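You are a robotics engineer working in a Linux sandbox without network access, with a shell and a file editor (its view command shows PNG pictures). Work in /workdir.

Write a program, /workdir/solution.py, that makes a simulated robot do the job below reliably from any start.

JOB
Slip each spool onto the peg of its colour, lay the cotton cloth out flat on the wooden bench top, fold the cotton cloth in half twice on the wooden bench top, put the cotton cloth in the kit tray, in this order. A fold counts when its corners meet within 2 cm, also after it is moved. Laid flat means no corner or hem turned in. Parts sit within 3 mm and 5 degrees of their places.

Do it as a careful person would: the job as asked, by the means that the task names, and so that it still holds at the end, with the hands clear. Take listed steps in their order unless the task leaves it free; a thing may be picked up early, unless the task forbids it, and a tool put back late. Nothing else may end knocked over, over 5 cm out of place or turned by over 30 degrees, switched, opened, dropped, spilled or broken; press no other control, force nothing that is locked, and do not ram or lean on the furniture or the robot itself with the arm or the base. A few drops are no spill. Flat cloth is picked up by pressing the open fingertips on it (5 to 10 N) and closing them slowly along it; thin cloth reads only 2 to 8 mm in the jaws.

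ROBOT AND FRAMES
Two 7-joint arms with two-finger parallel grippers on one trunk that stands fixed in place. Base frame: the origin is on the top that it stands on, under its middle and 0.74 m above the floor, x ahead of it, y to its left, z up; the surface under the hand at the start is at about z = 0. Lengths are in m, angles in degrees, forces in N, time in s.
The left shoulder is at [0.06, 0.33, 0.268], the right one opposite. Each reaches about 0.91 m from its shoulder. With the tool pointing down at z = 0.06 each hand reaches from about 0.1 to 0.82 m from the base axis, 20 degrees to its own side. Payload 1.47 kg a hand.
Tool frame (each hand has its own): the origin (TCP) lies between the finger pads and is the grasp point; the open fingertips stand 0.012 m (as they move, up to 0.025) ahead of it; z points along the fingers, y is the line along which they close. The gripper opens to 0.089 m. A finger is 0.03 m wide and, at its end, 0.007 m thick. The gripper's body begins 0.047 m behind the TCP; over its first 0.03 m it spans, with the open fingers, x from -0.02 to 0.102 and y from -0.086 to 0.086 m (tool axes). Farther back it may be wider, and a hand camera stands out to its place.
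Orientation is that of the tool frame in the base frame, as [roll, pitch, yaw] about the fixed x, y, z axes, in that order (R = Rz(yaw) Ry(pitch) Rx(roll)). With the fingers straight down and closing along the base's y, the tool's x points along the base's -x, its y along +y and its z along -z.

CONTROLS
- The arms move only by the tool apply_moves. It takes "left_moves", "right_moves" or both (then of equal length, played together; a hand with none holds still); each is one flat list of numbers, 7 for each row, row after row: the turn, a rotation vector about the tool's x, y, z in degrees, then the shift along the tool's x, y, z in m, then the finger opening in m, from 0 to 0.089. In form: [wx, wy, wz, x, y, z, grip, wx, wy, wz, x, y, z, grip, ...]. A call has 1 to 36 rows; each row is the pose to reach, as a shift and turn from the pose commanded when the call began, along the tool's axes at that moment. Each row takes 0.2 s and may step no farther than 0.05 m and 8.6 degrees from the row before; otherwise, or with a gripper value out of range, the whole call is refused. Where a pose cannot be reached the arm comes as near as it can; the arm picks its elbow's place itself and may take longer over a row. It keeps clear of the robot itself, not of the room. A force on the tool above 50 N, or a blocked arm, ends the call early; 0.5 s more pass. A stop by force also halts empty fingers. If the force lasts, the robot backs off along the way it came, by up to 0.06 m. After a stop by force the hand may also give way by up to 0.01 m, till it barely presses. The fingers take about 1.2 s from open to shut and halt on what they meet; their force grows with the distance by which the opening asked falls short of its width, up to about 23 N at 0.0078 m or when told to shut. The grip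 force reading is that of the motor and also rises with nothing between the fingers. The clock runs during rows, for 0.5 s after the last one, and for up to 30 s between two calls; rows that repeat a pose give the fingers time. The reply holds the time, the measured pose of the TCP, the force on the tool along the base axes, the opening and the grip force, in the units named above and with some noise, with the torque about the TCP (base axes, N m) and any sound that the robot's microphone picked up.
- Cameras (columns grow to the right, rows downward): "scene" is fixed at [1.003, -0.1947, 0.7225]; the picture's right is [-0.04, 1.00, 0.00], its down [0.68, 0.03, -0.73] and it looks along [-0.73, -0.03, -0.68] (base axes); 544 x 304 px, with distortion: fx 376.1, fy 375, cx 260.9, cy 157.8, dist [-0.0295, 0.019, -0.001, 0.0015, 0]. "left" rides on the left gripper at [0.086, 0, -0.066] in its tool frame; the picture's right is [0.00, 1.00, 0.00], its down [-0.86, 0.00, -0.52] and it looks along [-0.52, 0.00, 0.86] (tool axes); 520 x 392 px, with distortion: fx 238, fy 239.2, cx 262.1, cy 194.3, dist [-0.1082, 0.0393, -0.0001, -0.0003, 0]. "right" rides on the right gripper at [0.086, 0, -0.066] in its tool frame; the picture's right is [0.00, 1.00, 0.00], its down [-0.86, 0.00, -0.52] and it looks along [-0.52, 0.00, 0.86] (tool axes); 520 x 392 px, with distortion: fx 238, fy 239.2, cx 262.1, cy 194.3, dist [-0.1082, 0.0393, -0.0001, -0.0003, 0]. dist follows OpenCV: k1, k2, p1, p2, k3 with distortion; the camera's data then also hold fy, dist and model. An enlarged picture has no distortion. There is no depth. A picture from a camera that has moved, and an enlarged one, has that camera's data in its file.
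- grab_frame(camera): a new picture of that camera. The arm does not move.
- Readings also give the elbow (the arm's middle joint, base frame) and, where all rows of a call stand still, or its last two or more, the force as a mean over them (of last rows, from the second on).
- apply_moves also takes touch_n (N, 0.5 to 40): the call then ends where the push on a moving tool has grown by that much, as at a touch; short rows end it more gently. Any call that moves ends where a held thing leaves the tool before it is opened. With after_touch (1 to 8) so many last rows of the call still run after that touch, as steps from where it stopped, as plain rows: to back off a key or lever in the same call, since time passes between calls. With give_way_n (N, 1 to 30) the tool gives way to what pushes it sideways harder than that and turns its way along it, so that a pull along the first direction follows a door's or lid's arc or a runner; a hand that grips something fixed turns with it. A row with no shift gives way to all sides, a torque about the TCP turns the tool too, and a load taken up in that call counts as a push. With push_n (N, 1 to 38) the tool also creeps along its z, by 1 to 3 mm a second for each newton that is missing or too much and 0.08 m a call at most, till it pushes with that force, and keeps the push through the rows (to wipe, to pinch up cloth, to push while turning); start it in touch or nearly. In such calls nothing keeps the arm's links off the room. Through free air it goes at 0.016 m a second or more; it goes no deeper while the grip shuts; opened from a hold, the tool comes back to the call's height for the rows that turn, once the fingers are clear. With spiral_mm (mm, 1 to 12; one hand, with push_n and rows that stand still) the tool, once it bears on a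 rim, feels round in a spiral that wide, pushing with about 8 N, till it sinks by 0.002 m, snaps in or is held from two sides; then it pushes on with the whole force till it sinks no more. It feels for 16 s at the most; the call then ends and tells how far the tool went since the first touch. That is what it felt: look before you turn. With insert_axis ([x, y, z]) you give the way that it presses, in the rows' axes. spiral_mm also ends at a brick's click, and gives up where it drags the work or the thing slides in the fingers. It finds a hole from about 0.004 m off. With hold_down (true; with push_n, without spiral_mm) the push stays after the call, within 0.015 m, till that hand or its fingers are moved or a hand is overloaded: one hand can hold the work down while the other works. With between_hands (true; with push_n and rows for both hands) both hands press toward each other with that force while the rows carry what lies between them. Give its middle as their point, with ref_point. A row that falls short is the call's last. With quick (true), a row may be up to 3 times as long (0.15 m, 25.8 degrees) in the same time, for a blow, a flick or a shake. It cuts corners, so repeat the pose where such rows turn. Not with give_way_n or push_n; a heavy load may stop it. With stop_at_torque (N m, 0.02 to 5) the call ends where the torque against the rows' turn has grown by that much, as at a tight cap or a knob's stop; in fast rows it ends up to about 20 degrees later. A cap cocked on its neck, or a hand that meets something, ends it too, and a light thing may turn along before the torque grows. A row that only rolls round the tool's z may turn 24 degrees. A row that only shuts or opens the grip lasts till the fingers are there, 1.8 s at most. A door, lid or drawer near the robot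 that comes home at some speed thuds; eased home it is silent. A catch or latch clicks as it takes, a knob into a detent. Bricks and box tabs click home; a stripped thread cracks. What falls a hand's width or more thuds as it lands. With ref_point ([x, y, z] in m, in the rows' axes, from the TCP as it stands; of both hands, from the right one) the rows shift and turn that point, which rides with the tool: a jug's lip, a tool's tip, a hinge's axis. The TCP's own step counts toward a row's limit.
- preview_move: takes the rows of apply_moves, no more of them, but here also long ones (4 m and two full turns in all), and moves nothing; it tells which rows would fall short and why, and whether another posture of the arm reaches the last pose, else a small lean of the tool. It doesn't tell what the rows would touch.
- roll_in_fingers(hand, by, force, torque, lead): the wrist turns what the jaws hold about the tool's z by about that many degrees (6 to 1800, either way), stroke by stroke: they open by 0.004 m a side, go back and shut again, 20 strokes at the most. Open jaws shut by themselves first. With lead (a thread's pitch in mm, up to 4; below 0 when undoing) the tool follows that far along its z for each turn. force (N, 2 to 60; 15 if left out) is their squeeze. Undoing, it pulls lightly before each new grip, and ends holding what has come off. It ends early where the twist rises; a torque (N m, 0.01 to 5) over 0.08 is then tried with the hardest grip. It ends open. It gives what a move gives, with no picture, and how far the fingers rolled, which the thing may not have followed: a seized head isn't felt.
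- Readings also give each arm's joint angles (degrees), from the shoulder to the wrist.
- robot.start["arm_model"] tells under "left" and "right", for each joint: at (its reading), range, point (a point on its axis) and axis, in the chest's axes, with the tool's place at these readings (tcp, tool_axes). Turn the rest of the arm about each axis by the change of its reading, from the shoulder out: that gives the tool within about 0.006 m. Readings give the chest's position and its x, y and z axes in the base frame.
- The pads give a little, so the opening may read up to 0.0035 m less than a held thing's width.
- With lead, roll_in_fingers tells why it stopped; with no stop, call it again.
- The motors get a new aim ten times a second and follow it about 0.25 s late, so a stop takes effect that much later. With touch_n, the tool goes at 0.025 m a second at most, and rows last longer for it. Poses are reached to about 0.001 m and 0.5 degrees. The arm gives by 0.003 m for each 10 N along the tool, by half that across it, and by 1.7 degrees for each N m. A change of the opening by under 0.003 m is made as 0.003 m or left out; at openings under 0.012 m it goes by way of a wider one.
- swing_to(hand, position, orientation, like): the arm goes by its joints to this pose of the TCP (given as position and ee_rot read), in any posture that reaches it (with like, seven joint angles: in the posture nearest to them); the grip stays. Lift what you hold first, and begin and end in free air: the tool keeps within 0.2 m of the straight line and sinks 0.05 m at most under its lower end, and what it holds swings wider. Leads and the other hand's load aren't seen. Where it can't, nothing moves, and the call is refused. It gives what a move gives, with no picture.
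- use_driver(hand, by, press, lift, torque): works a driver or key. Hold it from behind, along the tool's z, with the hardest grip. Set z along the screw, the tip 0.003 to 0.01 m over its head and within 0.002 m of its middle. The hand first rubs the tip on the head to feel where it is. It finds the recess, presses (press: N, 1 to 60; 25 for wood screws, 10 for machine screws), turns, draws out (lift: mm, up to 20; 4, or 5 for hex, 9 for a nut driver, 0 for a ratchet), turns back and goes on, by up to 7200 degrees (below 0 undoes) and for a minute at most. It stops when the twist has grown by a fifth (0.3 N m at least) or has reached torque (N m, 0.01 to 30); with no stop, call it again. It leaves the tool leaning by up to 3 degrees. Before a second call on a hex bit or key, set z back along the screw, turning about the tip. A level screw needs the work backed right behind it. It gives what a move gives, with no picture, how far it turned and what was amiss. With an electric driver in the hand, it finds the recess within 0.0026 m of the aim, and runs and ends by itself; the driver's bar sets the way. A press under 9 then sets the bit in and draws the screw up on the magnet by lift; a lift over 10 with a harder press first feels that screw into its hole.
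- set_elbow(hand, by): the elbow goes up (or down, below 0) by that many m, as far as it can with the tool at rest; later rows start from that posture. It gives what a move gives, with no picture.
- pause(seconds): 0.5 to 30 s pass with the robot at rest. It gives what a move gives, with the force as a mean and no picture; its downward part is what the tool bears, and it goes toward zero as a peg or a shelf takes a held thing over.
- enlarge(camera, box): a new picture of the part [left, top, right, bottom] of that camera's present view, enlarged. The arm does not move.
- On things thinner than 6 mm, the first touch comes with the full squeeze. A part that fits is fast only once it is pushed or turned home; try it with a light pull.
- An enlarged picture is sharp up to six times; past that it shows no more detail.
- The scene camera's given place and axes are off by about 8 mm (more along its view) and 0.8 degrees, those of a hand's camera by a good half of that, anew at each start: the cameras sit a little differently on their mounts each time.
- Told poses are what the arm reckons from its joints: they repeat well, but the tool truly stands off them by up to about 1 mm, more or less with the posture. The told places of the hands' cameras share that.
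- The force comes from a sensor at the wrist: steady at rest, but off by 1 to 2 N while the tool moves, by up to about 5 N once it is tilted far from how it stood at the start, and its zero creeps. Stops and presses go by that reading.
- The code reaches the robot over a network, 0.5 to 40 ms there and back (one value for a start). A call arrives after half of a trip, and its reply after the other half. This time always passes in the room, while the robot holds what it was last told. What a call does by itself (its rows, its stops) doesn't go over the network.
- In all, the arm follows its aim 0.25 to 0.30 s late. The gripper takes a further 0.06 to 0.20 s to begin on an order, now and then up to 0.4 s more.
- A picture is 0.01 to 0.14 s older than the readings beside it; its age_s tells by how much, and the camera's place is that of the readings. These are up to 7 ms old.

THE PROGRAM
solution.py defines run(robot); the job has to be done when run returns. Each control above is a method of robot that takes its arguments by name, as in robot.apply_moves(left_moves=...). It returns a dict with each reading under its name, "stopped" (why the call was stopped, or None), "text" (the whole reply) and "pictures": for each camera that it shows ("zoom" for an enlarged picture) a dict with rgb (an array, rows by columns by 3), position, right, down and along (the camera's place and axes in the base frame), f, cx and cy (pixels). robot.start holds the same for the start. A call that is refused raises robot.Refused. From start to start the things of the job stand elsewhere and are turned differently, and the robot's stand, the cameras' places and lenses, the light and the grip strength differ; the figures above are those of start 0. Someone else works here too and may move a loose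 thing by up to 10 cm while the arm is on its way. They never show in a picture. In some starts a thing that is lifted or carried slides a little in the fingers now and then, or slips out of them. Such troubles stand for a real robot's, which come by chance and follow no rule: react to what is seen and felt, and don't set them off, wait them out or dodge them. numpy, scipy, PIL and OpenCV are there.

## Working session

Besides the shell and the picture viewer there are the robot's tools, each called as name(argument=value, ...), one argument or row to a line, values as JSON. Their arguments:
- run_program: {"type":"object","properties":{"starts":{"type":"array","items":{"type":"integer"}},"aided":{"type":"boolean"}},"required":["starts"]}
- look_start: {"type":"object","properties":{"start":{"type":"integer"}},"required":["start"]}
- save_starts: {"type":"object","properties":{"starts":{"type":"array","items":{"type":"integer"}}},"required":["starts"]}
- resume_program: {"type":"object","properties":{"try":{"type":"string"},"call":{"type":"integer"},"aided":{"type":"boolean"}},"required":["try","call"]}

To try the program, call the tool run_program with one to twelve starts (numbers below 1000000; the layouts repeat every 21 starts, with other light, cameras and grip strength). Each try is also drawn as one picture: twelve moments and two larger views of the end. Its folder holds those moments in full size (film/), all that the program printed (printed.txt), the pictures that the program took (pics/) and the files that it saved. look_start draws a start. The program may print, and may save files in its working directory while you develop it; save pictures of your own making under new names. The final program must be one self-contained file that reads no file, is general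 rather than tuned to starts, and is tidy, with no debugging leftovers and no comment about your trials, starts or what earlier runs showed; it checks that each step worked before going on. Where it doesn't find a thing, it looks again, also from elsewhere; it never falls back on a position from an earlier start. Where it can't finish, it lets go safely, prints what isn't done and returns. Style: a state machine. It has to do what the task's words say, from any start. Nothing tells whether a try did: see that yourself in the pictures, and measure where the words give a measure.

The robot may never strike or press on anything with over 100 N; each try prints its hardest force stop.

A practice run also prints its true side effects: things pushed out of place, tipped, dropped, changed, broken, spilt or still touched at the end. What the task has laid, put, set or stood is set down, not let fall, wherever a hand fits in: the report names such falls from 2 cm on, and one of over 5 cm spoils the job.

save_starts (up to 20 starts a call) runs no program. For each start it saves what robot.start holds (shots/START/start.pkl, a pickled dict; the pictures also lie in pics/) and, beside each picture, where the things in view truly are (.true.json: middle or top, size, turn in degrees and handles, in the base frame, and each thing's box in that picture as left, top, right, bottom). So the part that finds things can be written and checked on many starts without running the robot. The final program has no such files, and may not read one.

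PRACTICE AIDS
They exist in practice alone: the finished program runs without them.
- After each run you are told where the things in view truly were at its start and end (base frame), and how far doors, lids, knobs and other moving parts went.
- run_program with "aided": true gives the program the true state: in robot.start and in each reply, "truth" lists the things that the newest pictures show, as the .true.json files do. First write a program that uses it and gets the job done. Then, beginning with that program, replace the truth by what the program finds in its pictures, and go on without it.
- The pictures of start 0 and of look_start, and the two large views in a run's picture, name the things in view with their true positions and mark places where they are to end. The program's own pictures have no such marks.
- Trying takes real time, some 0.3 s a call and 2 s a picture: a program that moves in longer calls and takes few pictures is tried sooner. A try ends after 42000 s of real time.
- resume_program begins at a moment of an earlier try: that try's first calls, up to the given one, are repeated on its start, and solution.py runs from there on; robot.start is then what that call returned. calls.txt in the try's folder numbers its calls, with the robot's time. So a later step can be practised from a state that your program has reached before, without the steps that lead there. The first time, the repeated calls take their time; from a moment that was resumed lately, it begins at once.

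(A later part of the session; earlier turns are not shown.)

```bash
cd /workdir && cat src/a_arms.py
```

```text
"""Spools onto their pegs; cloth laid flat, folded twice and put in the kit tray."""
import collections
import contextlib
import copy
import itertools

import cv2
import numpy as np
from scipy import ndimage, optimize, spatial
from scipy.spatial.transform import Rotation

HANDS = ('left', 'right')
SIDE = {'left': 1, 'right': -1}
OTHER = {'left': 'right', 'right': 'left'}
OPEN = 0.089
DOWN = np.diag([-1.0, 1.0, -1.0])


# ---------------------------------------------------------------- small geometry

def unit(v):
    v = np.asarray(v, float)
    return v / max(np.linalg.norm(v), 1e-12)


def perp(v):
    return np.array([-v[1], v[0]])


def bearing(v):
    return float(np.degrees(np.arctan2(v[1], v[0])))


def towards(angle):
    return np.array([np.cos(np.radians(angle)), np.sin(np.radians(angle))])


def wrap(angle):
    return (angle + 180.0) % 360.0 - 180.0


def dist(a, b):
    return float(np.linalg.norm(np.asarray(a) - np.asarray(b)))


def turn_between(a, b):
    return float(np.degrees(np.arccos(np.clip((np.trace(a.T @ b) - 1) / 2, -1, 1))))


def tool_axes(yaw, lean_x=0.0, lean_y=0.0):
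    """Fingers down, the hand camera looking towards `yaw`; then the fingers lean towards x and y."""
    lean, turn = Rotation.from_rotvec([[lean_y, -lean_x, 0], [0, 0, yaw]], degrees=True).as_matrix()
    return lean @ turn @ DOWN


def finger_reach(grip):
    """How far the fingertips stand ahead of the TCP at this opening."""
    return 0.0245 - 0.0125 * np.clip((grip - 0.035) / 0.054, 0, 1) ** 1.6


def fingertips(pose):
    """From the TCP to the middle between the fingertips, at the height of their lowest edge."""
    rot = tool_axes(*pose[3:6])
    return finger_reach(pose[6]) * rot[:, 2] - [0, 0, 0.012 * abs(rot[2, 0]) + (pose[6] / 2 + 0.006) * abs(rot[2, 1])]


def at_height(way, z, **more):
    return dict(way, tip=[*way['tip'][:2], z], **more)


class Trouble(Exception):
    """A step did not go as planned; the state machine looks again and decides anew."""


# ---------------------------------------------------------------- the arms

class Arm:
    """Kinematics of one arm, and its shape as a set of balls."""
    LINKS = [.065, .065, .07, .055, .055, .055, .065, .06, .05, .05, .05, .055, .05, .06, .056, .056]
    BODY = np.array([[0, 0, -.19, .048], [0, .04, -.165, .028], [0, .018, -.135, .04], [0, -.018, -.135, .04], [0, .022, -.09, .034],
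                     [0, -.022, -.09, .034], [-.028, 0, -.11, .034], [.093, 0, -.073, .025], [.06, 0, -.1, .022]])
    FINGERS = np.array([[i * x, j * y, z, r] for i in (1, -1) for j in (1, -1)
                        for x, y, z, r in ((.009, .003, -.006, .009), (.008, .008, -.02, .012), (.004, .014, -.038, .016), (.001, .02, -.06, .022))])
    RADII = np.r_[LINKS, BODY[:, 3], FINGERS[:, 3]]
    HAND, PALM = slice(16, None), slice(16, 25)
    LENGTH = 0.247
    WRIST_BEND = -8, 124

    def __init__(self, hand, model, chest):
        self.hand = hand
        self.at = np.array(model['at'])
        self.low, self.high = np.array(model['range']).T
        self.axis = np.array([unit(a) for a in model['axis']])
        self.point = np.array(model['point']) + chest
        self.tcp = np.array(model['tcp']) + chest
        self.tool = Rotation.from_matrix(np.array(model['tool_axes']).T).as_matrix()
        self.base = self.point[0, :2]

    def forward(self, q):
        turns = Rotation.from_rotvec(self.axis * (q - self.at)[:, None], degrees=True).as_matrix()
        rot, shift, points, axes = np.eye(3), np.zeros(3), [], []
        for turn, axis, point in zip(turns, self.axis, self.point):
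            points.append(rot @ point + shift)
            axes.append(rot @ axis)
            shift = shift + rot @ (point - turn @ point)
            rot = rot @ turn
        return np.array(points), np.array(axes), rot @ self.tcp + shift, rot @ self.tool

    def inverse(self, q, position, rot, steps=12, free=1.0):
        """The joints that reach the pose with the least motion from q, or None. `free` is zero for joints that are to stay."""
        q = np.array(q, float)
        for _ in range(steps):
            points, axes, here, now = self.forward(q)
            error = np.r_[position - here, 0.3 * Rotation.from_matrix(rot @ now.T).as_rotvec()]
            if np.linalg.norm(error) < 5e-4:
                return q
            jac = np.vstack([np.cross(axes, position - points).T, 0.3 * axes.T]) * free
            step = np.degrees(jac.T @ np.linalg.solve(jac @ jac.T + 1e-5 * np.eye(6), error))
            q += step * min(1.0, 20 / np.abs(step).max())
        return None

    def excess(self, q, margin=True):
        """How far each joint is outside its range; with a margin, outside the range in which it moves easily."""
        low, high = self.low + 4 * margin, self.high - 4 * margin
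        if margin:
            low[5], high[5] = self.WRIST_BEND
        return np.maximum(low - q, q - high)

    def balls(self, q, grip):
        points, axes, tcp, rot = self.forward(q)
        shoulder, upper, elbow, wrist = points[0], points[2], points[3], points[4]
        bend = wrist + axes[4] * ((elbow - wrist) @ axes[4])
        top = tcp + rot[:, 2] * ((wrist - tcp) @ rot[:, 2])
        links = [shoulder * [1, 1, 0.2], shoulder * [1, 1, 0.6], shoulder,
                 0.67 * shoulder + 0.33 * upper, 0.33 * shoulder + 0.67 * upper, upper, elbow, bend,
                 0.75 * bend + 0.25 * wrist, 0.5 * (bend + wrist), 0.25 * bend + 0.75 * wrist, wrist, top,
                 elbow + 0.09 * SIDE[self.hand] * axes[3], shoulder + 0.042 * axes[1], shoulder - 0.042 * axes[1]]
        fingers = self.FINGERS[:, :3] + np.sign(self.FINGERS[:, :3]) * [0, grip / 2, 0] + [0, 0, finger_reach(grip)]
        hand = np.vstack([self.BODY[:, :3] * [1, SIDE[self.hand], 1], fingers])
        return np.vstack([links, tcp + hand @ rot.T])

    def azimuth(self, position):
        return bearing(position[:2] - self.base)

    def ease(self, pose, recline):
        """Leans the tool so that the arm is not stretched out, nor its upper part reclined by more than this."""
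        pose = pose.copy()
        for _ in range(30):
            along = tool_axes(*pose[3:6])[:, 2]
            top = pose[:3] - self.LENGTH * along - self.point[0]
            out = unit(top[:2])
            wrist = np.array([np.linalg.norm(top[:2]), top[2]]) - 0.076 * unit([-along[2], along[:2] @ out])
            span = np.linalg.norm(wrist)
            opening = np.arccos(np.clip((span ** 2 - 0.0347) / (0.5954 * span), -1, 1))
            back = np.degrees(np.arctan2(wrist[1], wrist[0]) + opening) - 79.8
            if span > 0.632:
                pose[4:6] += 2 * out
            elif back > recline or span < 0.146:
                pose[4:6] -= 2 * out
            else:
                break
        return pose


class Rig:
    """Moves the two arms through waypoints, after playing each path through on the arm model.

    A pose is [x, y, z, yaw, lean_x, lean_y, opening]. A waypoint is a dict of what changes:
    p (place), tip (place of the fingertips), z, by (shift), yaw, lean, grip; rows and step slow it down; ease lets the tool lean.
    """
    REAR_LIMIT = -0.175
    RACK_FRONT = 0.08
    ELBOW_SWAY = 0.14
    SWING_HEIGHT = 0.16
    POLE = np.array([[0.0, 0.0, z, r] for z, r in [(.04, .06), (.1, .06)] + [(z, .03) for z in np.arange(.15, .9, .04)]])

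    def __init__(self, robot):
        self.robot = robot
        self.now = robot.start
        chest = np.array(self.now['chest position'])
        self.arm = {h: Arm(h, self.now['arm_model'][h], chest) for h in HANDS}
        self.grip = {h: min(self.width(h), OPEN) for h in HANDS}
        self.front, self.right_edge = 0.75, -0.47
        self.things = self.POLE
        self.barred = []

    def call(self, control, **arguments):
        try:
            reply = getattr(self.robot, control)(**arguments)
        except self.robot.Refused as refusal:
            raise Trouble(f'{control} was refused: {refusal}')
        if 'left_position' in reply:
            self.now = reply
        return reply

    def position(self, hand):
        return np.array(self.now[hand + '_position'], float)

    def axes(self, hand):
        return Rotation.from_euler('xyz', self.now[hand + '_ee_rot'], degrees=True).as_matrix()

    def joints(self, hand):
        return np.array(self.now[hand + '_joint angles'], float)

    def width(self, hand):
        return self.now[hand + '_width']

    def empty(self, hand):
        """Whether the fingers are shut on nothing."""
        return self.grip[hand] < 0.004 and self.width(hand) < 0.001

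    def pose(self, hand):
        rot = self.axes(hand)
        lean = unit(rot[:2, 2]) * np.degrees(np.arccos(np.clip(-rot[2, 2], -1, 1)))
        upright = DOWN @ tool_axes(0, *lean).T @ rot @ DOWN
        return np.array([*self.position(hand), bearing(upright[:, 0]), *lean, self.grip[hand]])

    def state(self):
        return {h: (self.pose(h), self.joints(h)) for h in HANDS}

    def _next_pose(self, hand, pose, way, recline):
        arm, goal = self.arm[hand], pose.copy()
        aim = np.add(way.get('p', way.get('tip', goal[:3])), way.get('by', 0.0))
        aim[2] = way.get('z', aim[2])
        goal[4:6] = way.get('lean', goal[4:6])
        goal[6] = way.get('grip', goal[6])
        goal[3] += wrap(way.get('yaw', goal[3]) - goal[3])
        for _ in range(2 if way.get('ease') else 0):
            goal[:3] = aim - ('tip' in way) * fingertips(goal)
            goal = arm.ease(goal, recline)
        goal[:3] = aim - ('tip' in way) * fingertips(goal)
        return goal

    def pose_at(self, hand, way, recline=29):
        """The pose at a waypoint, whatever the pose before it."""
        return self._next_pose(hand, np.r_[self.pose(hand)[:4], 0, 0, self.grip[hand]], way, recline)

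    def gap(self, balls):
        """How far the arms are from each other, from the bench and what stands on it, from the wall and rack behind, and from swaying out."""
        radii = Arm.RADII
        apart = spatial.distance.cdist(balls['left'], balls['right']) - radii[:, None] - radii - 0.012
        apart[Arm.HAND, Arm.HAND] += 0.012
        gaps = [apart.min()]
        beside = np.maximum(balls['right'][:, :2] - [self.RACK_FRONT, self.right_edge - 0.015], 0)
        gaps.append((np.linalg.norm(beside, axis=1) - radii).min())
        for own in balls.values():
            gaps.append((own[:, 0] - radii).min() - self.REAR_LIMIT)
            gaps.append((np.linalg.norm(np.maximum(own[Arm.PALM, ::2] - [self.front, 0], 0), axis=1) - radii[Arm.PALM]).min())
            gaps.append(self.ELBOW_SWAY - abs((own[5, :2] - own[2, :2]) @ perp(unit(own[11, :2] - own[2, :2]))))
            gaps.append((spatial.distance.cdist(own, self.things[:, :3]) - radii[:, None] - self.things[:, 3]).min())
            gaps.append((np.linalg.norm(own[Arm.HAND, None] - own[:3], axis=2) - radii[Arm.HAND, None] - radii[:3]).min() + 0.015)
        return min(gaps)

    @contextlib.contextmanager
    def minding(self, balls):
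        """For a while, paths keep clear of these balls too."""
        before, self.things = self.things, np.vstack([self.things, balls])
        try:
            yield
        finally:
            self.things = before

    def plan(self, ways, state=None, margin=True):
        """Rows for the hands and the state after them, or None if the path cannot be followed safely.

        Paths are chosen with a margin, so that small errors in the state do not bar them later.
        """
        ways = {h: [w] if isinstance(w, dict) else w for h, w in ways.items()}
        eased = any(way.get('ease') for own in ways.values() for way in own)
        for recline in (29, 21, 12) if eased else (29,):
            planned = self._play(ways, dict(state or self.state()), recline, margin)
            if planned:
                return planned
        return None

    def _play(self, ways, state, recline, margin, step=0.047, turn=7.7):
        balls = {h: self.arm[h].balls(state[h][1], state[h][0][6]) for h in HANDS}
        least = min(0.0, self.gap(balls) - 0.004) - (0 if margin else 0.008)
        slack = {h: np.maximum(self.arm[h].excess(state[h][1], margin) + 2, 0) for h in ways}
        rows = {h: [] for h in ways}
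        for index in range(max(map(len, ways.values()))):
            legs, count = {}, 1
            for hand, own in ways.items():
                way = own[index] if index < len(own) else {}
                pose = state[hand][0]
                change = self._next_pose(hand, pose, way, recline) - pose
                swept = 10 * turn_between(*(tool_axes(*(pose + t * change)[3:6]) for t in (0.45, 0.55)))
                count = max(count, way.get('rows', 1), int(np.ceil(swept / turn)),
                            int(np.ceil(np.linalg.norm(change[:3]) / way.get('step', step))))
                legs[hand] = pose, change
            for k in range(1, count + 1):
                for hand, (pose, change) in legs.items():
                    row = pose + change * k / count
                    rows[hand].append(row)
                    if k % 2 == 0 or k == count:
                        q = self.arm[hand].inverse(state[hand][1], row[:3], tool_axes(*row[3:6]))
                        if q is None or np.any(self.arm[hand].excess(q, margin) > slack[hand]):
                            return None
                        state[hand] = row, q
                        balls[hand] = self.arm[hand].balls(q, row[6])
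                if (k % 2 == 0 or k == count) and self.gap(balls) < least:
                    return None
        return rows, state

    def can(self, *stages, state=None):
        """The state after these stages of waypoints, or None."""
        state = state or self.state()
        for ways in stages:
            planned = self.plan(ways, state)
            if planned is None:
                return None
            state = planned[1]
        return state

    def move(self, ways, **options):
        """Follows the waypoints, going on if a thing reported lost is still held. Returns why the motion was stopped, or None."""
        planned = self.plan(ways) or self.plan(ways, margin=False)
        if planned is None:
            raise Trouble('no safe path')
        rows, alarms = {hand: np.array(own) for hand, own in planned[0].items()}, 0
        while any(map(len, rows.values())):
            stopped, done = self._send({hand: own[:36] for hand, own in rows.items()}, options), 36
            if stopped:
                alarms += 1
                if 'left the tool' not in stopped or alarms > 3 or any(map(self.empty, rows)):
                    return stopped
                done = sum(np.linalg.norm(own[:36, :3] - self.position(hand), axis=1) for hand, own in rows.items()).argmin()
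            rows = {hand: own[done:] for hand, own in rows.items()}
        return None

    def _send(self, rows, options):
        moves = {}
        for hand, own in rows.items():
            rot, here, flat = self.axes(hand), self.position(hand), []
            for row in own:
                flat += [*Rotation.from_matrix(rot.T @ tool_axes(*row[3:6])).as_rotvec(degrees=True),
                         *(rot.T @ (row[:3] - here)), np.clip(row[6], 0, OPEN)]
            moves[hand + '_moves'] = [round(float(x), 5) for x in flat]
        stopped = self.call('apply_moves', **moves, **options)['stopped']
        for hand, own in rows.items():
            self.grip[hand] = min(self.width(hand), OPEN) if stopped and own[-1][6] > 0.01 else own[-1][6]
        if not stopped and 'push_n' not in options and any(dist(self.position(hand), own[-1][:3]) > 0.015 for hand, own in rows.items()):
            return 'the arm fell short'
        return stopped

    def go(self, ways, **options):
        stopped = self.move(ways, **options)
        if stopped:
            raise Trouble(stopped)

    def open(self, hands, grip):
        self._send({hand: np.array([[*self.pose(hand)[:6], grip]] * 2) for hand in hands}, {})

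    def posture(self, hand, pose):
        """Joints for the pose with the elbow up, or None."""
        arm = self.arm[hand]
        wrist = pose[:3] - Arm.LENGTH * tool_axes(*pose[3:6])[:, 2]
        azimuth = arm.azimuth(wrist)
        q = [-SIDE[hand] * azimuth, -15, 0, 125, 0, 65, 0]
        for share in np.linspace(1, 0, 1 + int(np.linalg.norm(pose[4:6]) / 25), endpoint=False)[::-1]:
            rot = tool_axes(azimuth + 180, *(share * pose[4:6]))
            q = arm.inverse(q, wrist + Arm.LENGTH * rot[:, 2], rot, steps=25, free=np.arange(7) != 2)
            if q is None:
                return None
        q[6] = wrap(q[6] + SIDE[hand] * (pose[3] - azimuth - 180))
        return q if np.all(arm.excess(q) < 0) else None

    def gap_in(self, state):
        return self.gap({h: self.arm[h].balls(q, pose[6]) for h, (pose, q) in state.items()})

    def stance(self, ways, spare=0.0):
        """The state with the hands at these waypoints and the elbows up, or None if that is not safe."""
        for recline in (29, 21, 12) if any(way.get('ease') for way in ways.values()) else (29,):
            state = self.state()
            for hand, way in ways.items():
                pose = self.pose_at(hand, way, recline)
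                state[hand] = pose, self.posture(hand, pose)
            if all(q is not None for _, q in state.values()) and self.gap_in(state) >= spare:
                return state
        return None

    def _swung(self, swings, state):
        """The state after these swings, given as (hand, pose, joints), or None if one of them is not safe."""
        state = dict(state)
        least = min(0.0, self.gap_in(state) - 0.004)
        for hand, pose, last in swings:
            if any(hand == other and np.abs(last - q).max() < 4 for other, q in self.barred):
                return None
            first = state[hand][1]
            for share in np.linspace(0.1, 1, 10):
                state[hand] = pose, first + share * (last - first)
                if self.gap_in(state) < least:
                    return None
        return state

    def swing(self, hand, pose, q):
        """Returns whether the robot found a way there; where it did not, it is not asked again."""
        orientation = Rotation.from_matrix(tool_axes(*pose[3:6])).as_euler('xyz', degrees=True)
        try:
            reply = self.call('swing_to', hand=hand, position=pose[:3].tolist(), orientation=orientation.tolist(), like=q.tolist())
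        except Trouble:
            self.barred.append((hand, q))
            return False
        if reply['stopped']:
            raise Trouble(reply['stopped'])
        return True

    def _lifts(self, hands, z):
        """Stages that take those of the hands up that are lower than z, and the state after them."""
        stages, state = [], self.state()
        for hand in hands:
            if state[hand][0][2] < z - 0.01:
                outward = 0.04 * towards(self.arm[hand].azimuth(state[hand][0]))
                for more in ({}, dict(lean=(0, 0)), dict(by=[*-outward, 0]), dict(by=[*outward, 0])):
                    stage = {hand: dict(z=z, ease=True, **more)}
                    after = self.can(stage, state=state)
                    if after:
                        stages, state = stages + [stage], after
                        break
        return stages, state

    def rise(self, hands, z):
        """Lifts low hands. One that is stopped on its way up draws back towards its own side."""
        for stage in self._lifts(hands, z)[0]:
            stopped = self.move(stage)
            if stopped:
                self.move({hand: dict(by=[0, 0.07 * SIDE[hand], 0.01]) for hand in stage})
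                raise Trouble(stopped)

    def reach(self, ways, *stages):
        """Takes empty hands through free air to these waypoints, elbows up, if the stages can follow. Returns whether it did."""
        goal = self.stance(ways)
        if not goal or not self.can(*stages, state=goal):
            return False
        final = {h: dict(p=goal[h][0][:3], yaw=goal[h][0][3], lean=goal[h][0][4:6], grip=goal[h][0][6]) for h in ways}
        after = self.can(final)
        if not (after and all(np.abs(after[h][1] - goal[h][1]).max() < 14 for h in ways) and self.can(*stages, state=after)):
            route = self._route(final, stages)
            if route is None:
                return False
            self.rise(final, self.SWING_HEIGHT)
            if not all(self.swing(*swing) for swing in route):
                return self.reach(ways, *stages)
        final = {h: way for h, way in final.items() if dist(self.position(h), way['p']) > 0.003 or abs(self.grip[h] - way['grip']) > 0.002
                 or turn_between(self.axes(h), tool_axes(way['yaw'], *way['lean'])) > 2}
        if final:
            self.go(final)
        return True

    def _route(self, final, stages):
        """Swings that end near these waypoints, if need be by way of a roomy pose in front of the arm, or None."""
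        state = self._lifts(final, self.SWING_HEIGHT)[1]
        roomy = {h: np.array([0.52, 0.33 * SIDE[h], 0.28, 180, 0, 0, self.grip[h]]) for h in final}
        for back in (0.0, 0.06, -0.06):
            near = self.stance({h: dict(way, by=[*(-back * towards(self.arm[h].azimuth(way['p']))), 0], z=max(way['p'][2], self.SWING_HEIGHT),
                                        ease=way['p'][2] < self.SWING_HEIGHT) for h, way in final.items()})
            if not near or not self.can(final, *stages, state=near):
                continue
            moving = [h for h in final if np.abs(state[h][1] - near[h][1]).max() > 3]
            moving.sort(key=lambda h: -dist(near[h][0][:2], self.arm[OTHER[h]].base))
            for count, order in itertools.product(range(len(moving) + 1), itertools.permutations(moving)):
                for detour in itertools.permutations(moving, count):
                    route = [(h, roomy[h], self.posture(h, roomy[h])) for h in detour] + [(h, *near[h]) for h in order]
                    if self._swung(route, state):
                        return route
        return None
```

```bash
cd /workdir && cat src/c_kit.py src/f_spools.py; cat dev/e42.py; cat dev/layt.py; cat dev/stows.py
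```

```text
# ---------------------------------------------------------------- finding the tray and the spools

COLOURS = {'purple': (0.11, 0.72), 'green': (-0.62, -0.12), 'yellow': (0.01, -0.61), 'red': (0.62, 0.08)}
CREAM = (-0.1, 0.02)
TRAY_FLOOR, SPOOL_TOP = 0.006, 0.048
PEG_PITCH = 0.06


def fit_circle(chart, inner, centre, radius, slack):
    """The middle of a circle of about this radius within which `inner` is high."""
    rays = np.array([towards(a) for a in range(0, 360, 6)])
    for reach in (slack, slack / 2):
        radii = radius + np.linspace(-reach, reach, 41)
        fall = -np.gradient(chart.read(inner, centre + rays[:, None] * radii[:, None]), axis=1)
        edge, terms = radii[fall.argmax(1)], np.c_[rays, np.ones(len(rays))]
        weight = sharp = np.clip(fall.max(1), 1e-6, np.median(fall.max(1)) + 1e-6)
        for _ in range(8):
            fit = np.linalg.lstsq(terms * weight[:, None], edge * weight, rcond=None)[0]
            weight = sharp / np.hypot(1, (terms @ fit - edge) / 0.0003)
        centre, radius = centre + fit[:2], fit[2]
    return centre


def find_spools(view, centre, half, z=SPOOL_TOP):
    """Upright spools with their top at this height: an even cream ring round a dark hole."""
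    chart = Chart(centre, half, float(np.clip(half / 200, 0.0004, 0.0012)))
    rgb, inside = view.sample(chart.points, z)
    light = np.log(blur(rgb, 0.7).min(-1))
    ring = chart.ring_mean(light, 0.0075, 0.0135)
    rough = np.sqrt(np.maximum(chart.ring_mean(light ** 2, 0.0075, 0.0135) - ring ** 2, 0))
    cream = (off_tint(chart.ring_mean(rgb, 0.0075, 0.0135), CREAM) < 0.15) & (chart.ring_mean(inside, 0, 0.0135) > 0.99)
    score = np.minimum(ring - chart.ring_mean(light, 0, 0.004), 0.9) - 3 * rough
    return [fit_circle(chart, -blur(np.exp(light), 1), point, 0.005, 0.0025) for point in chart.peaks(score * cream, 0.15, 0.02)]


def find_discs(view, centre, half):
    """The coloured discs at the feet of empty pegs, as (place, colour)."""
    chart = Chart(centre, half, float(np.clip(half / 150, 0.0005, 0.0015)))
    rgb = blur(view.sample(chart.points, TRAY_FLOOR + 0.001)[0], 1)
    found = []
    for colour, wanted in COLOURS.items():
        match = off_tint(rgb, wanted) < 0.3
        score = chart.ring_mean(match, 0, 0.018) - chart.ring_mean(match, 0.024, 0.03)
        for point in chart.peaks(score, 0.72, 0.03):
            found.append((fit_circle(chart, tint(rgb) @ unit(wanted), point, 0.021, 0.004), colour))
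    return found


def twine_colour(view, spot):
    """The colour on the side of an upright spool that faces the camera, or None."""
    facing = bearing(view.position[:2] - spot)
    around = np.array([[spot + 0.014 * towards(facing + a) for a in range(-50, 51, 5)]] * 12)
    rgb = view.sample(around, np.linspace(TRAY_FLOOR + 0.006, SPOOL_TOP - 0.01, 12)[:, None])[0]
    shares = {colour: np.mean(off_tint(rgb, wanted) < 0.33) for colour, wanted in COLOURS.items()}
    colour = max(shares, key=shares.get)
    return colour if shares[colour] > 0.3 else None


def find_toppled(view, centre, half, colour, peg):
    """The middle of a spool of this colour that lies on its side away from its peg, and the likelier heading of its axis."""
    chart = Chart(centre, half, half / 200)
    twine = off_tint(blur(view.sample(chart.points, TRAY_FLOOR + 0.02)[0], 1), COLOURS[colour]) < 0.33
    twine &= np.linalg.norm(chart.points - peg, axis=-1) > 0.03
    twine = cv2.morphologyEx(twine.astype(np.uint8), cv2.MORPH_OPEN, disc(0.004 / chart.step))
    for contour in sorted(cv2.findContours(twine, cv2.RETR_EXTERNAL, cv2.CHAIN_APPROX_NONE)[0], key=cv2.contourArea, reverse=True):
        if 0.0005 < cv2.contourArea(contour) * chart.step ** 2 < 0.002:
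            box = chart.place(cv2.boxPoints(cv2.minAreaRect(contour)))
            return box.mean(0), bearing(max(np.diff(box, axis=0), key=np.linalg.norm))
    raise Trouble(f'the {colour} spool is not in view')


class Tray:
    """The kit tray, placed by its row of pegs. `across` points from the pegs to the large compartment."""

    def __init__(self, pegs, colours, across):
        self.pegs, self.colours = dict(zip(colours, pegs)), colours
        self.along = unit(pegs[-1] - pegs[0])
        self.across = perp(self.along) * np.sign(perp(self.along) @ across)
        self.row = np.mean(pegs, axis=0)
        self.centre = self.row + 0.1275 * self.across
        self.bay = self.row + 0.159 * self.across
        self.filled, self.loose = [], []

    def distance(self, points):
        """How far these points are outside the tray."""
        local = np.abs((np.asarray(points) - self.centre) @ np.array([self.along, self.across]).T)
        return np.linalg.norm(np.maximum(local - [0.131, 0.161], 0), axis=-1)

    def holds(self, points):
        """Whether all of these points are in the large compartment."""
        return np.abs((points - self.bay) @ np.array([self.along, self.across]).T).max() < 0.13

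    def rim_balls(self):
        """The rim, as rows of place and radius."""
        corners = self.centre + np.array([[1, 1], [-1, 1], [-1, -1], [1, -1]]) * [0.128, 0.158] @ [self.along, self.across]
        rim = np.vstack([np.linspace(a, b, 30, endpoint=False) for a, b in zip(corners, np.roll(corners, 1, axis=0))])
        return [[*point, 0.014, 0.008] for point in rim]

    def spool_balls(self):
        return [[*peg, 0.036, 0.02] for peg in self.pegs.values()]


def find_tray(view, centre, half, before=None):
    """The tray with its filled pegs and loose spools, or None. `before` tells the colours of pegs that are covered."""
    spools = find_spools(view, centre, half)
    marks = [(point, colour) for point, colour in find_discs(view, centre, half) if all(dist(point, s) > 0.012 for s in spools)]
    marks += [(point, None) for point in spools if before]
    best, most = None, 2.5
    for ((a, _), (b, _)), (i, j) in itertools.product(itertools.permutations(marks, 2), itertools.combinations(range(4), 2)):
        if abs(dist(a, b) - (j - i) * PEG_PITCH) > 0.01:
            continue
        slots = a + np.outer(np.arange(4) - i, (b - a) / (j - i))
        hits = {k: mark for k, slot in enumerate(slots) for mark in marks if dist(mark[0], slot) < 0.007}
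        colours = before.colours if before else [colour for _, colour in hits.values()]
        if len(set(colours)) < 4 or any(colour not in (None, colours[k]) for k, (_, colour) in hits.items()):
            continue
        step, first = np.polyfit(list(hits), [point for point, _ in hits.values()], 1)
        pegs = first + np.outer(np.arange(4) - 1.5, unit(step) * PEG_PITCH) + 1.5 * step
        loose = [s for s in spools if np.linalg.norm(pegs - s, axis=1).min() > 0.007]
        if before:
            side = perp(step) * np.sign(perp(before.along) @ before.across)
            worth = len(hits) - dist(pegs, list(before.pegs.values()))
        else:
            side, worth = sum((s - first for s in loose), np.zeros(2)), len(hits) * bool(loose)
        if worth > most:
            best, most = Tray(pegs, colours, side), worth
            best.filled, best.loose = [colours[k] for k, (_, colour) in hits.items() if colour is None], loose
    return best


# ---------------------------------------------------------------- putting spools on pegs

class Spools:
    """Heights here are those of the middle of the finger pads."""
    LOOK, CARRY, OVER_PEG, HOLD = 0.135, 0.104, 0.09, 0.04
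    SEATED = 0.06
    JAWS = 0.056
    TILTS = range(0, 33, 4)
    TIP_UP = 76

    def __init__(self, rig, place):
        self.rig, self.place, self.eyes = rig, place, place.eyes
        self.hand = min(HANDS, key=lambda h: dist(rig.arm[h].base, place.tray.centre))

    def way(self, spot, z, tilt, **more):
        """The pads over this spot, with the fingers tilted towards the arm's base."""
        azimuth = self.rig.arm[self.hand].azimuth(spot)
        lean = -tilt * towards(azimuth)
        return dict(p=[*spot, z] - 0.012 * tool_axes(azimuth + 180, *lean)[:, 2], yaw=azimuth + 180, lean=lean, **more)

    def height(self):
        return self.rig.position(self.hand)[2] + 0.012 * self.rig.axes(self.hand)[2, 2]

    def tilt_for(self, *spots):
        """The least tilt with which the hand can go down at each of these spots in turn."""
        for tilt in self.TILTS:
            if self.rig.can({self.hand: [self.way(spot, z, tilt) for spot in spots for z in (self.CARRY, self.HOLD, self.CARRY + 0.01)]}):
                return tilt
        raise Trouble('a spool or its peg is out of reach')

    def holds(self):
        return self.rig.grip[self.hand] < 0.01 and 0.026 < self.rig.width(self.hand) < 0.04

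    def mount(self, spot):
        """Takes the spool that stands at about this spot to the peg of its colour."""
        rig, hand = self.rig, self.hand
        if not any(self.place.alone(hand, self.way(spot, self.LOOK, tilt, grip=self.JAWS)) for tilt in self.TILTS):
            raise Trouble('a spool is out of reach')
        view = self.eyes.close(hand, spot, 0.035, (TRAY_FLOOR, SPOOL_TOP))
        spot = min(find_spools(view, spot, 0.035), key=lambda seen: dist(seen, spot), default=None)
        colour = None if spot is None else twine_colour(view, spot)
        if colour is None:
            raise Trouble('the spool is not where it was')
        tilt = self.tilt_for(spot, self.place.tray.pegs[colour])
        rig.go({hand: [self.way(spot, self.CARRY, tilt), self.way(spot, 0.068, tilt, step=0.02)]})
        rig.go({hand: self.way(spot, self.HOLD, tilt, step=0.005)}, touch_n=7)
        rig.move({hand: dict(grip=0.0)})
        try:
            self.deliver(colour, tilt)
        except Trouble:
            self.put_down(tilt)
            raise
        rig.move({hand: dict(grip=0.045)})
        rig.go({hand: dict(z=self.CARRY + 0.012)})

    def deliver(self, colour, tilt):
        rig, hand = self.rig, self.hand
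        for _ in range(3):
            if not self.holds():
                raise Trouble('no spool in the fingers')
            peg = self.place.tray.pegs[colour]
            rig.go({hand: [dict(z=max(rig.position(hand)[2], self.CARRY + 0.012)), self.way(peg, self.CARRY, tilt)]})
            view = self.eyes.close(hand, peg, 0.04, (TRAY_FLOOR,))
            found = [seen for seen, own in find_discs(view, peg, 0.05) if own == colour]
            if not found:
                self.place.see_tray(hand, grip=0.0)
            elif self.slip_on(found[0], tilt):
                return
        raise Trouble('the spool does not go onto its peg')

    def slip_on(self, peg, tilt):
        rig, hand = self.rig, self.hand
        rig.go({hand: [self.way(peg, self.CARRY - 0.004, tilt), dict(rows=2)]})
        for force in (3, 9):
            if self.height() > self.SEATED:
                rig.move({hand: dict(z=0.05, step=0.004)}, touch_n=force)
        if self.height() > self.SEATED and self.holds():
            rig.move({hand: dict(rows=4)}, push_n=8, spiral_mm=5, insert_axis=(-rig.axes(hand)[2]).tolist())
        if self.HOLD + 0.004 < self.height() < 0.079:
            rig.move({hand: dict(z=0.05, step=0.004)}, touch_n=6)
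        return self.holds() and self.height() < self.SEATED

    def put_down(self, tilt):
        """Stands a spool that is still in the fingers on a free part of the tray's floor."""
        rig, hand, tray = self.rig, self.hand, self.place.tray
        if self.holds():
            spots = [tray.bay + 0.07 * (i * tray.along + j * tray.across) for i, j in itertools.product((-1, 0, 1), repeat=2)]
            spots.sort(key=lambda spot: -min([dist(spot, other) for other in tray.loose], default=0))
            for spot in spots:
                ways = [dict(z=max(rig.position(hand)[2], self.CARRY + 0.012)), self.way(spot, self.CARRY, tilt)]
                if rig.can({hand: ways}, {hand: dict(z=0.045)}):
                    rig.move({hand: ways})
                    break
            rig.move({hand: dict(z=0.045, step=0.005)}, touch_n=3)
        rig.move({hand: dict(grip=self.JAWS)})

    def stand_up(self, view, colour):
        """Takes a toppled spool round its twine, tips it upright by leaning the hand the other way, and stands it in the tray."""
        tray = self.place.tray
        spot, _ = find_toppled(view, tray.centre, 0.3, colour, tray.pegs[colour])
        spot, axis = find_toppled(self.place.look(spot, 0.06), spot, 0.06, colour, tray.pegs[colour])
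        with self.rig.minding(tray.spool_balls()):
            lean = self.take_toppled(spot, axis) or self.take_toppled(spot, axis + 90)
            if not lean:
                raise Trouble('the fingers did not get hold of the toppled spool')
            try:
                self.stand(self.TIP_UP - lean)
            except Trouble:
                self.put_down(0)
                raise

    def take_toppled(self, spot, axis):
        """Grips across this axis with the fingers leaning along it. Returns that lean if they hold the spool."""
        rig, hand = self.rig, self.hand
        for lean, yaw in itertools.product((28, 20, 14), (axis, axis + 180)):
            way = dict(tip=[*(spot + 0.005 * towards(yaw)), 0.011], yaw=yaw, lean=lean * towards(yaw), grip=self.JAWS, step=0.005)
            if self.place.alone(hand, at_height(way, 0.06), {hand: way}):
                rig.move({hand: way}, touch_n=4)
                rig.move({hand: dict(grip=0.0)})
                held = self.holds()
                rig.go({hand: [dict(grip=0.0 if held else self.JAWS), dict(z=0.1, step=0.02)]})
                return lean if held else None
        raise Trouble('the toppled spool is out of reach')

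    def stand(self, lean):
        rig, hand, bay = self.rig, self.hand, self.place.tray.bay
        for turn in (180, 135, -135, 90, -90, 45, -45, 25, -25):
            yaw = rig.arm[hand].azimuth(bay) + turn
            way = dict(tip=[*(bay - 0.04 * towards(yaw)), 0.01], yaw=yaw, lean=-lean * towards(yaw), step=0.004)
            off = {hand: [dict(grip=self.JAWS), dict(by=[*(0.03 * towards(yaw)), 0.045], step=0.015), dict(z=0.14)]}
            if self.place.alone(hand, at_height(way, 0.09), {hand: way}, off):
                rig.go({hand: at_height(way, 0.042, step=0.015)})
                rig.move({hand: way}, touch_n=3)
                rig.move({hand: dict(grip=self.JAWS)})
                return rig.go(off)
        raise Trouble('there is no way to stand the spool up')

MAX_REAL = 3000
N1 = list(Stowing.LAY)
N2 = [(0.19, 0.24, 1), (0.19, 0.197, 1), (0.165, 0.177, 0.95), (0.10, 0.155, 0.78), (0.06, 0.122, 0.58), (0.03, 0.082, 0.36), (0.012, 0.045, 0.12), (0, 0.025, 0)]
BACK = [(0, 0.025, 0), (0.015, 0.075, 0.25), (0.05, 0.15, 0.6), (0.09, 0.205, 0.8), (0.19, 0.24, 1)]
def _snap(self, tag, zoom=False):
    self.place.eyes.wide('left'); c = Dev.cloth
    if c: log('LAYT', tag, 'call', Dev.n, 'corners', mm(c['corners']), 'centre', mm(c['centre']), 'tips', mm(middle_of({h: self.rig.position(h) + finger_reach(0) * self.rig.axes(h)[:, 2] for h in HANDS})), 'spread', tspread())
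    if zoom and type(self.rig.robot).__name__ != 'Fake':
        v = self.place.eyes.scene(); u = v.project([*self.place.tray.bay, 0.08]); u = np.clip(u, [72, 42], [544 - 72, 304 - 42])
        p = self.rig.call('enlarge', camera='scene', box=[int(u[0] - 70), int(u[1] - 40), int(u[0] + 70), int(u[1] + 40)])['pictures']['zoom']
        cv2.imwrite(f'z{Dev.n:03d}_{tag}.png', p['rgb'][..., ::-1])
def _stow(self, front):
    tips = self.brink.tips(front); span = dist(*tips.values()) - 0.006
    for (first, last), (journey, lay, release) in zip(self.layings(span), self.journeys(front)):
        def path(table, step): return in_turn(*(held(span, np.r_[(last + g / 0.19 * (first - last))[:2], z, (last + s * (first - last))[3:]], step=step, rows=1 if k else 6) for k, (g, z, s) in enumerate(table)))
        if self.brink.clamp(front, journey, lay, release):
            log('LAYING', 'bay', mm(self.place.tray.bay), 'first', first.round(3).tolist(), 'last', last.round(3).tolist())
            self.fingers.carry(journey); self.place.cloth_at = self.place.tray.bay
            names = ['N1', 'N2', 'N1'] if START % 2 else ['N2', 'N1', 'N2']
            for k, name in enumerate(names):
                way = path(globals()[name], 0.016)
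                if not self.rig.can(way): log('LAYT infeasible', name); name, way = 'N1', lay
                _snap(self, f'{k}{name}hang', k == 0)
                if k == 1:
                    for a, b in ((0, 2), (2, 3), (3, 4), (4, 5), (5, 9)):
                        self.fingers.carry({h: way[h][a:b] for h in HANDS}); _snap(self, f'{k}{name}part{b}', b < 9)
                else:
                    self.fingers.carry(way)
                _snap(self, f'{k}{name}down', True)
                back = path(BACK, 0.022)
                if k == 2 or not self.rig.can(back, lay): break
                self.fingers.carry(back)
            self.rig.move(release)
            return
    raise Trouble('there is no way to carry the cloth to the tray')
Stowing.stow = _stow
_trace(Stowing, 'stow', lambda s, r, *a: (mm(s.place.tray.bay), round(bearing(s.place.tray.along)), s.rig.pose('left')[3:6].round().tolist()))
import sys,glob,re,numpy as np
for d in sorted(glob.glob(f'/workdir/runs/{sys.argv[1]}_start*')):
    if sys.argv[2:] and d.split('start')[-1] not in sys.argv[2:]: continue
    for l in open(d+'/log.txt'):
        if l.startswith('LAYING'):
            bay=np.array(eval(re.search(r'bay (\[.*?\])',l)[1])); last=eval(re.search(r'last (\[.*?\])',l)[1]); a=np.radians(last[3]-90+last[4]); t=np.array([np.cos(a),np.sin(a)]); print('==',d[-8:],'rolled',last[4],'tilts',last[5:7])
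        if l.startswith('LAYT') and 'corners' in l:
            g=lambda k:np.array(eval(re.search(k+r' (\[\[.*?\]\]|\[.*?\])',l)[1])); C,c,tip=g('corners'),g('centre'),g('tips')
            s=lambda p:f'({(p[:2]-bay)@t:.0f},{p[2]})'
            C=sorted(C,key=lambda p:(p[:2]-bay)@t)
            print(' ',l.split()[1].ljust(10),'tips',s(tip),'centre',s(c),'corners',*map(s,C))
import sys,glob,re,numpy as np
for run in sys.argv[1:]:
  for d in sorted(glob.glob(f'/workdir/runs/{run}_start*')):
    L=open(d+'/log.txt').read().split('\n')
    for i,l in enumerate(L):
        if not l.startswith('STOW ('): continue
        bay,yaw,pose=eval(l[5:])
        j=max(k for k in range(i) if L[k].startswith('CLAMP (True')); c=eval(L[j][6:])
        pre=[x for x in L[:j] if x.startswith('TRUE inspect2')][-1]
        seen=next((x for x in L[i:] if x.startswith('SEEN')),''); true=next((x for x in L[i:] if x.startswith('TRUE inspect')),'')
        mv=[x for x in L[j:i] if x.startswith('  [')]
        F=[np.linalg.norm(eval(re.search(r'F=(\[.*?\])',x)[1])[:2]) for x in mv if '] t=' in x and ' l ' in x]
        o=[re.search(r'o=(\[.*?\])',x)[1].replace(' ','') for x in mv[-6:-4]]
        m=re.search(r"'corners', (\[\[.*?\]\])",seen)
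        if not m: continue
        C=np.array(eval(m[1])); t=np.array([np.cos(np.radians(pose[0])),np.sin(np.radians(pose[0]))]); s=np.sort((C-bay)@t)
        top=lambda x:int(float(re.search(r'top (\S+)',x)[1])*1000)
        oc=np.array(eval(re.search(r'(\[\[.*?\]\])',pre)[1]))
        print(d.split('/')[-1].replace('start',''),'top',top(pre),'->',top(true),'ends',s.round().astype(int).tolist(),'len',round(s[2:].mean()-s[:2].mean()),'w',[int(w*1e4) for w,_ in c[2]],'F',np.round(F[:-1]).astype(int).tolist(),*o,'preC',(oc[:,0]-c[1]['left'][0]).tolist(), 'stop' if any('STOP' in x for x in mv) else '')
```

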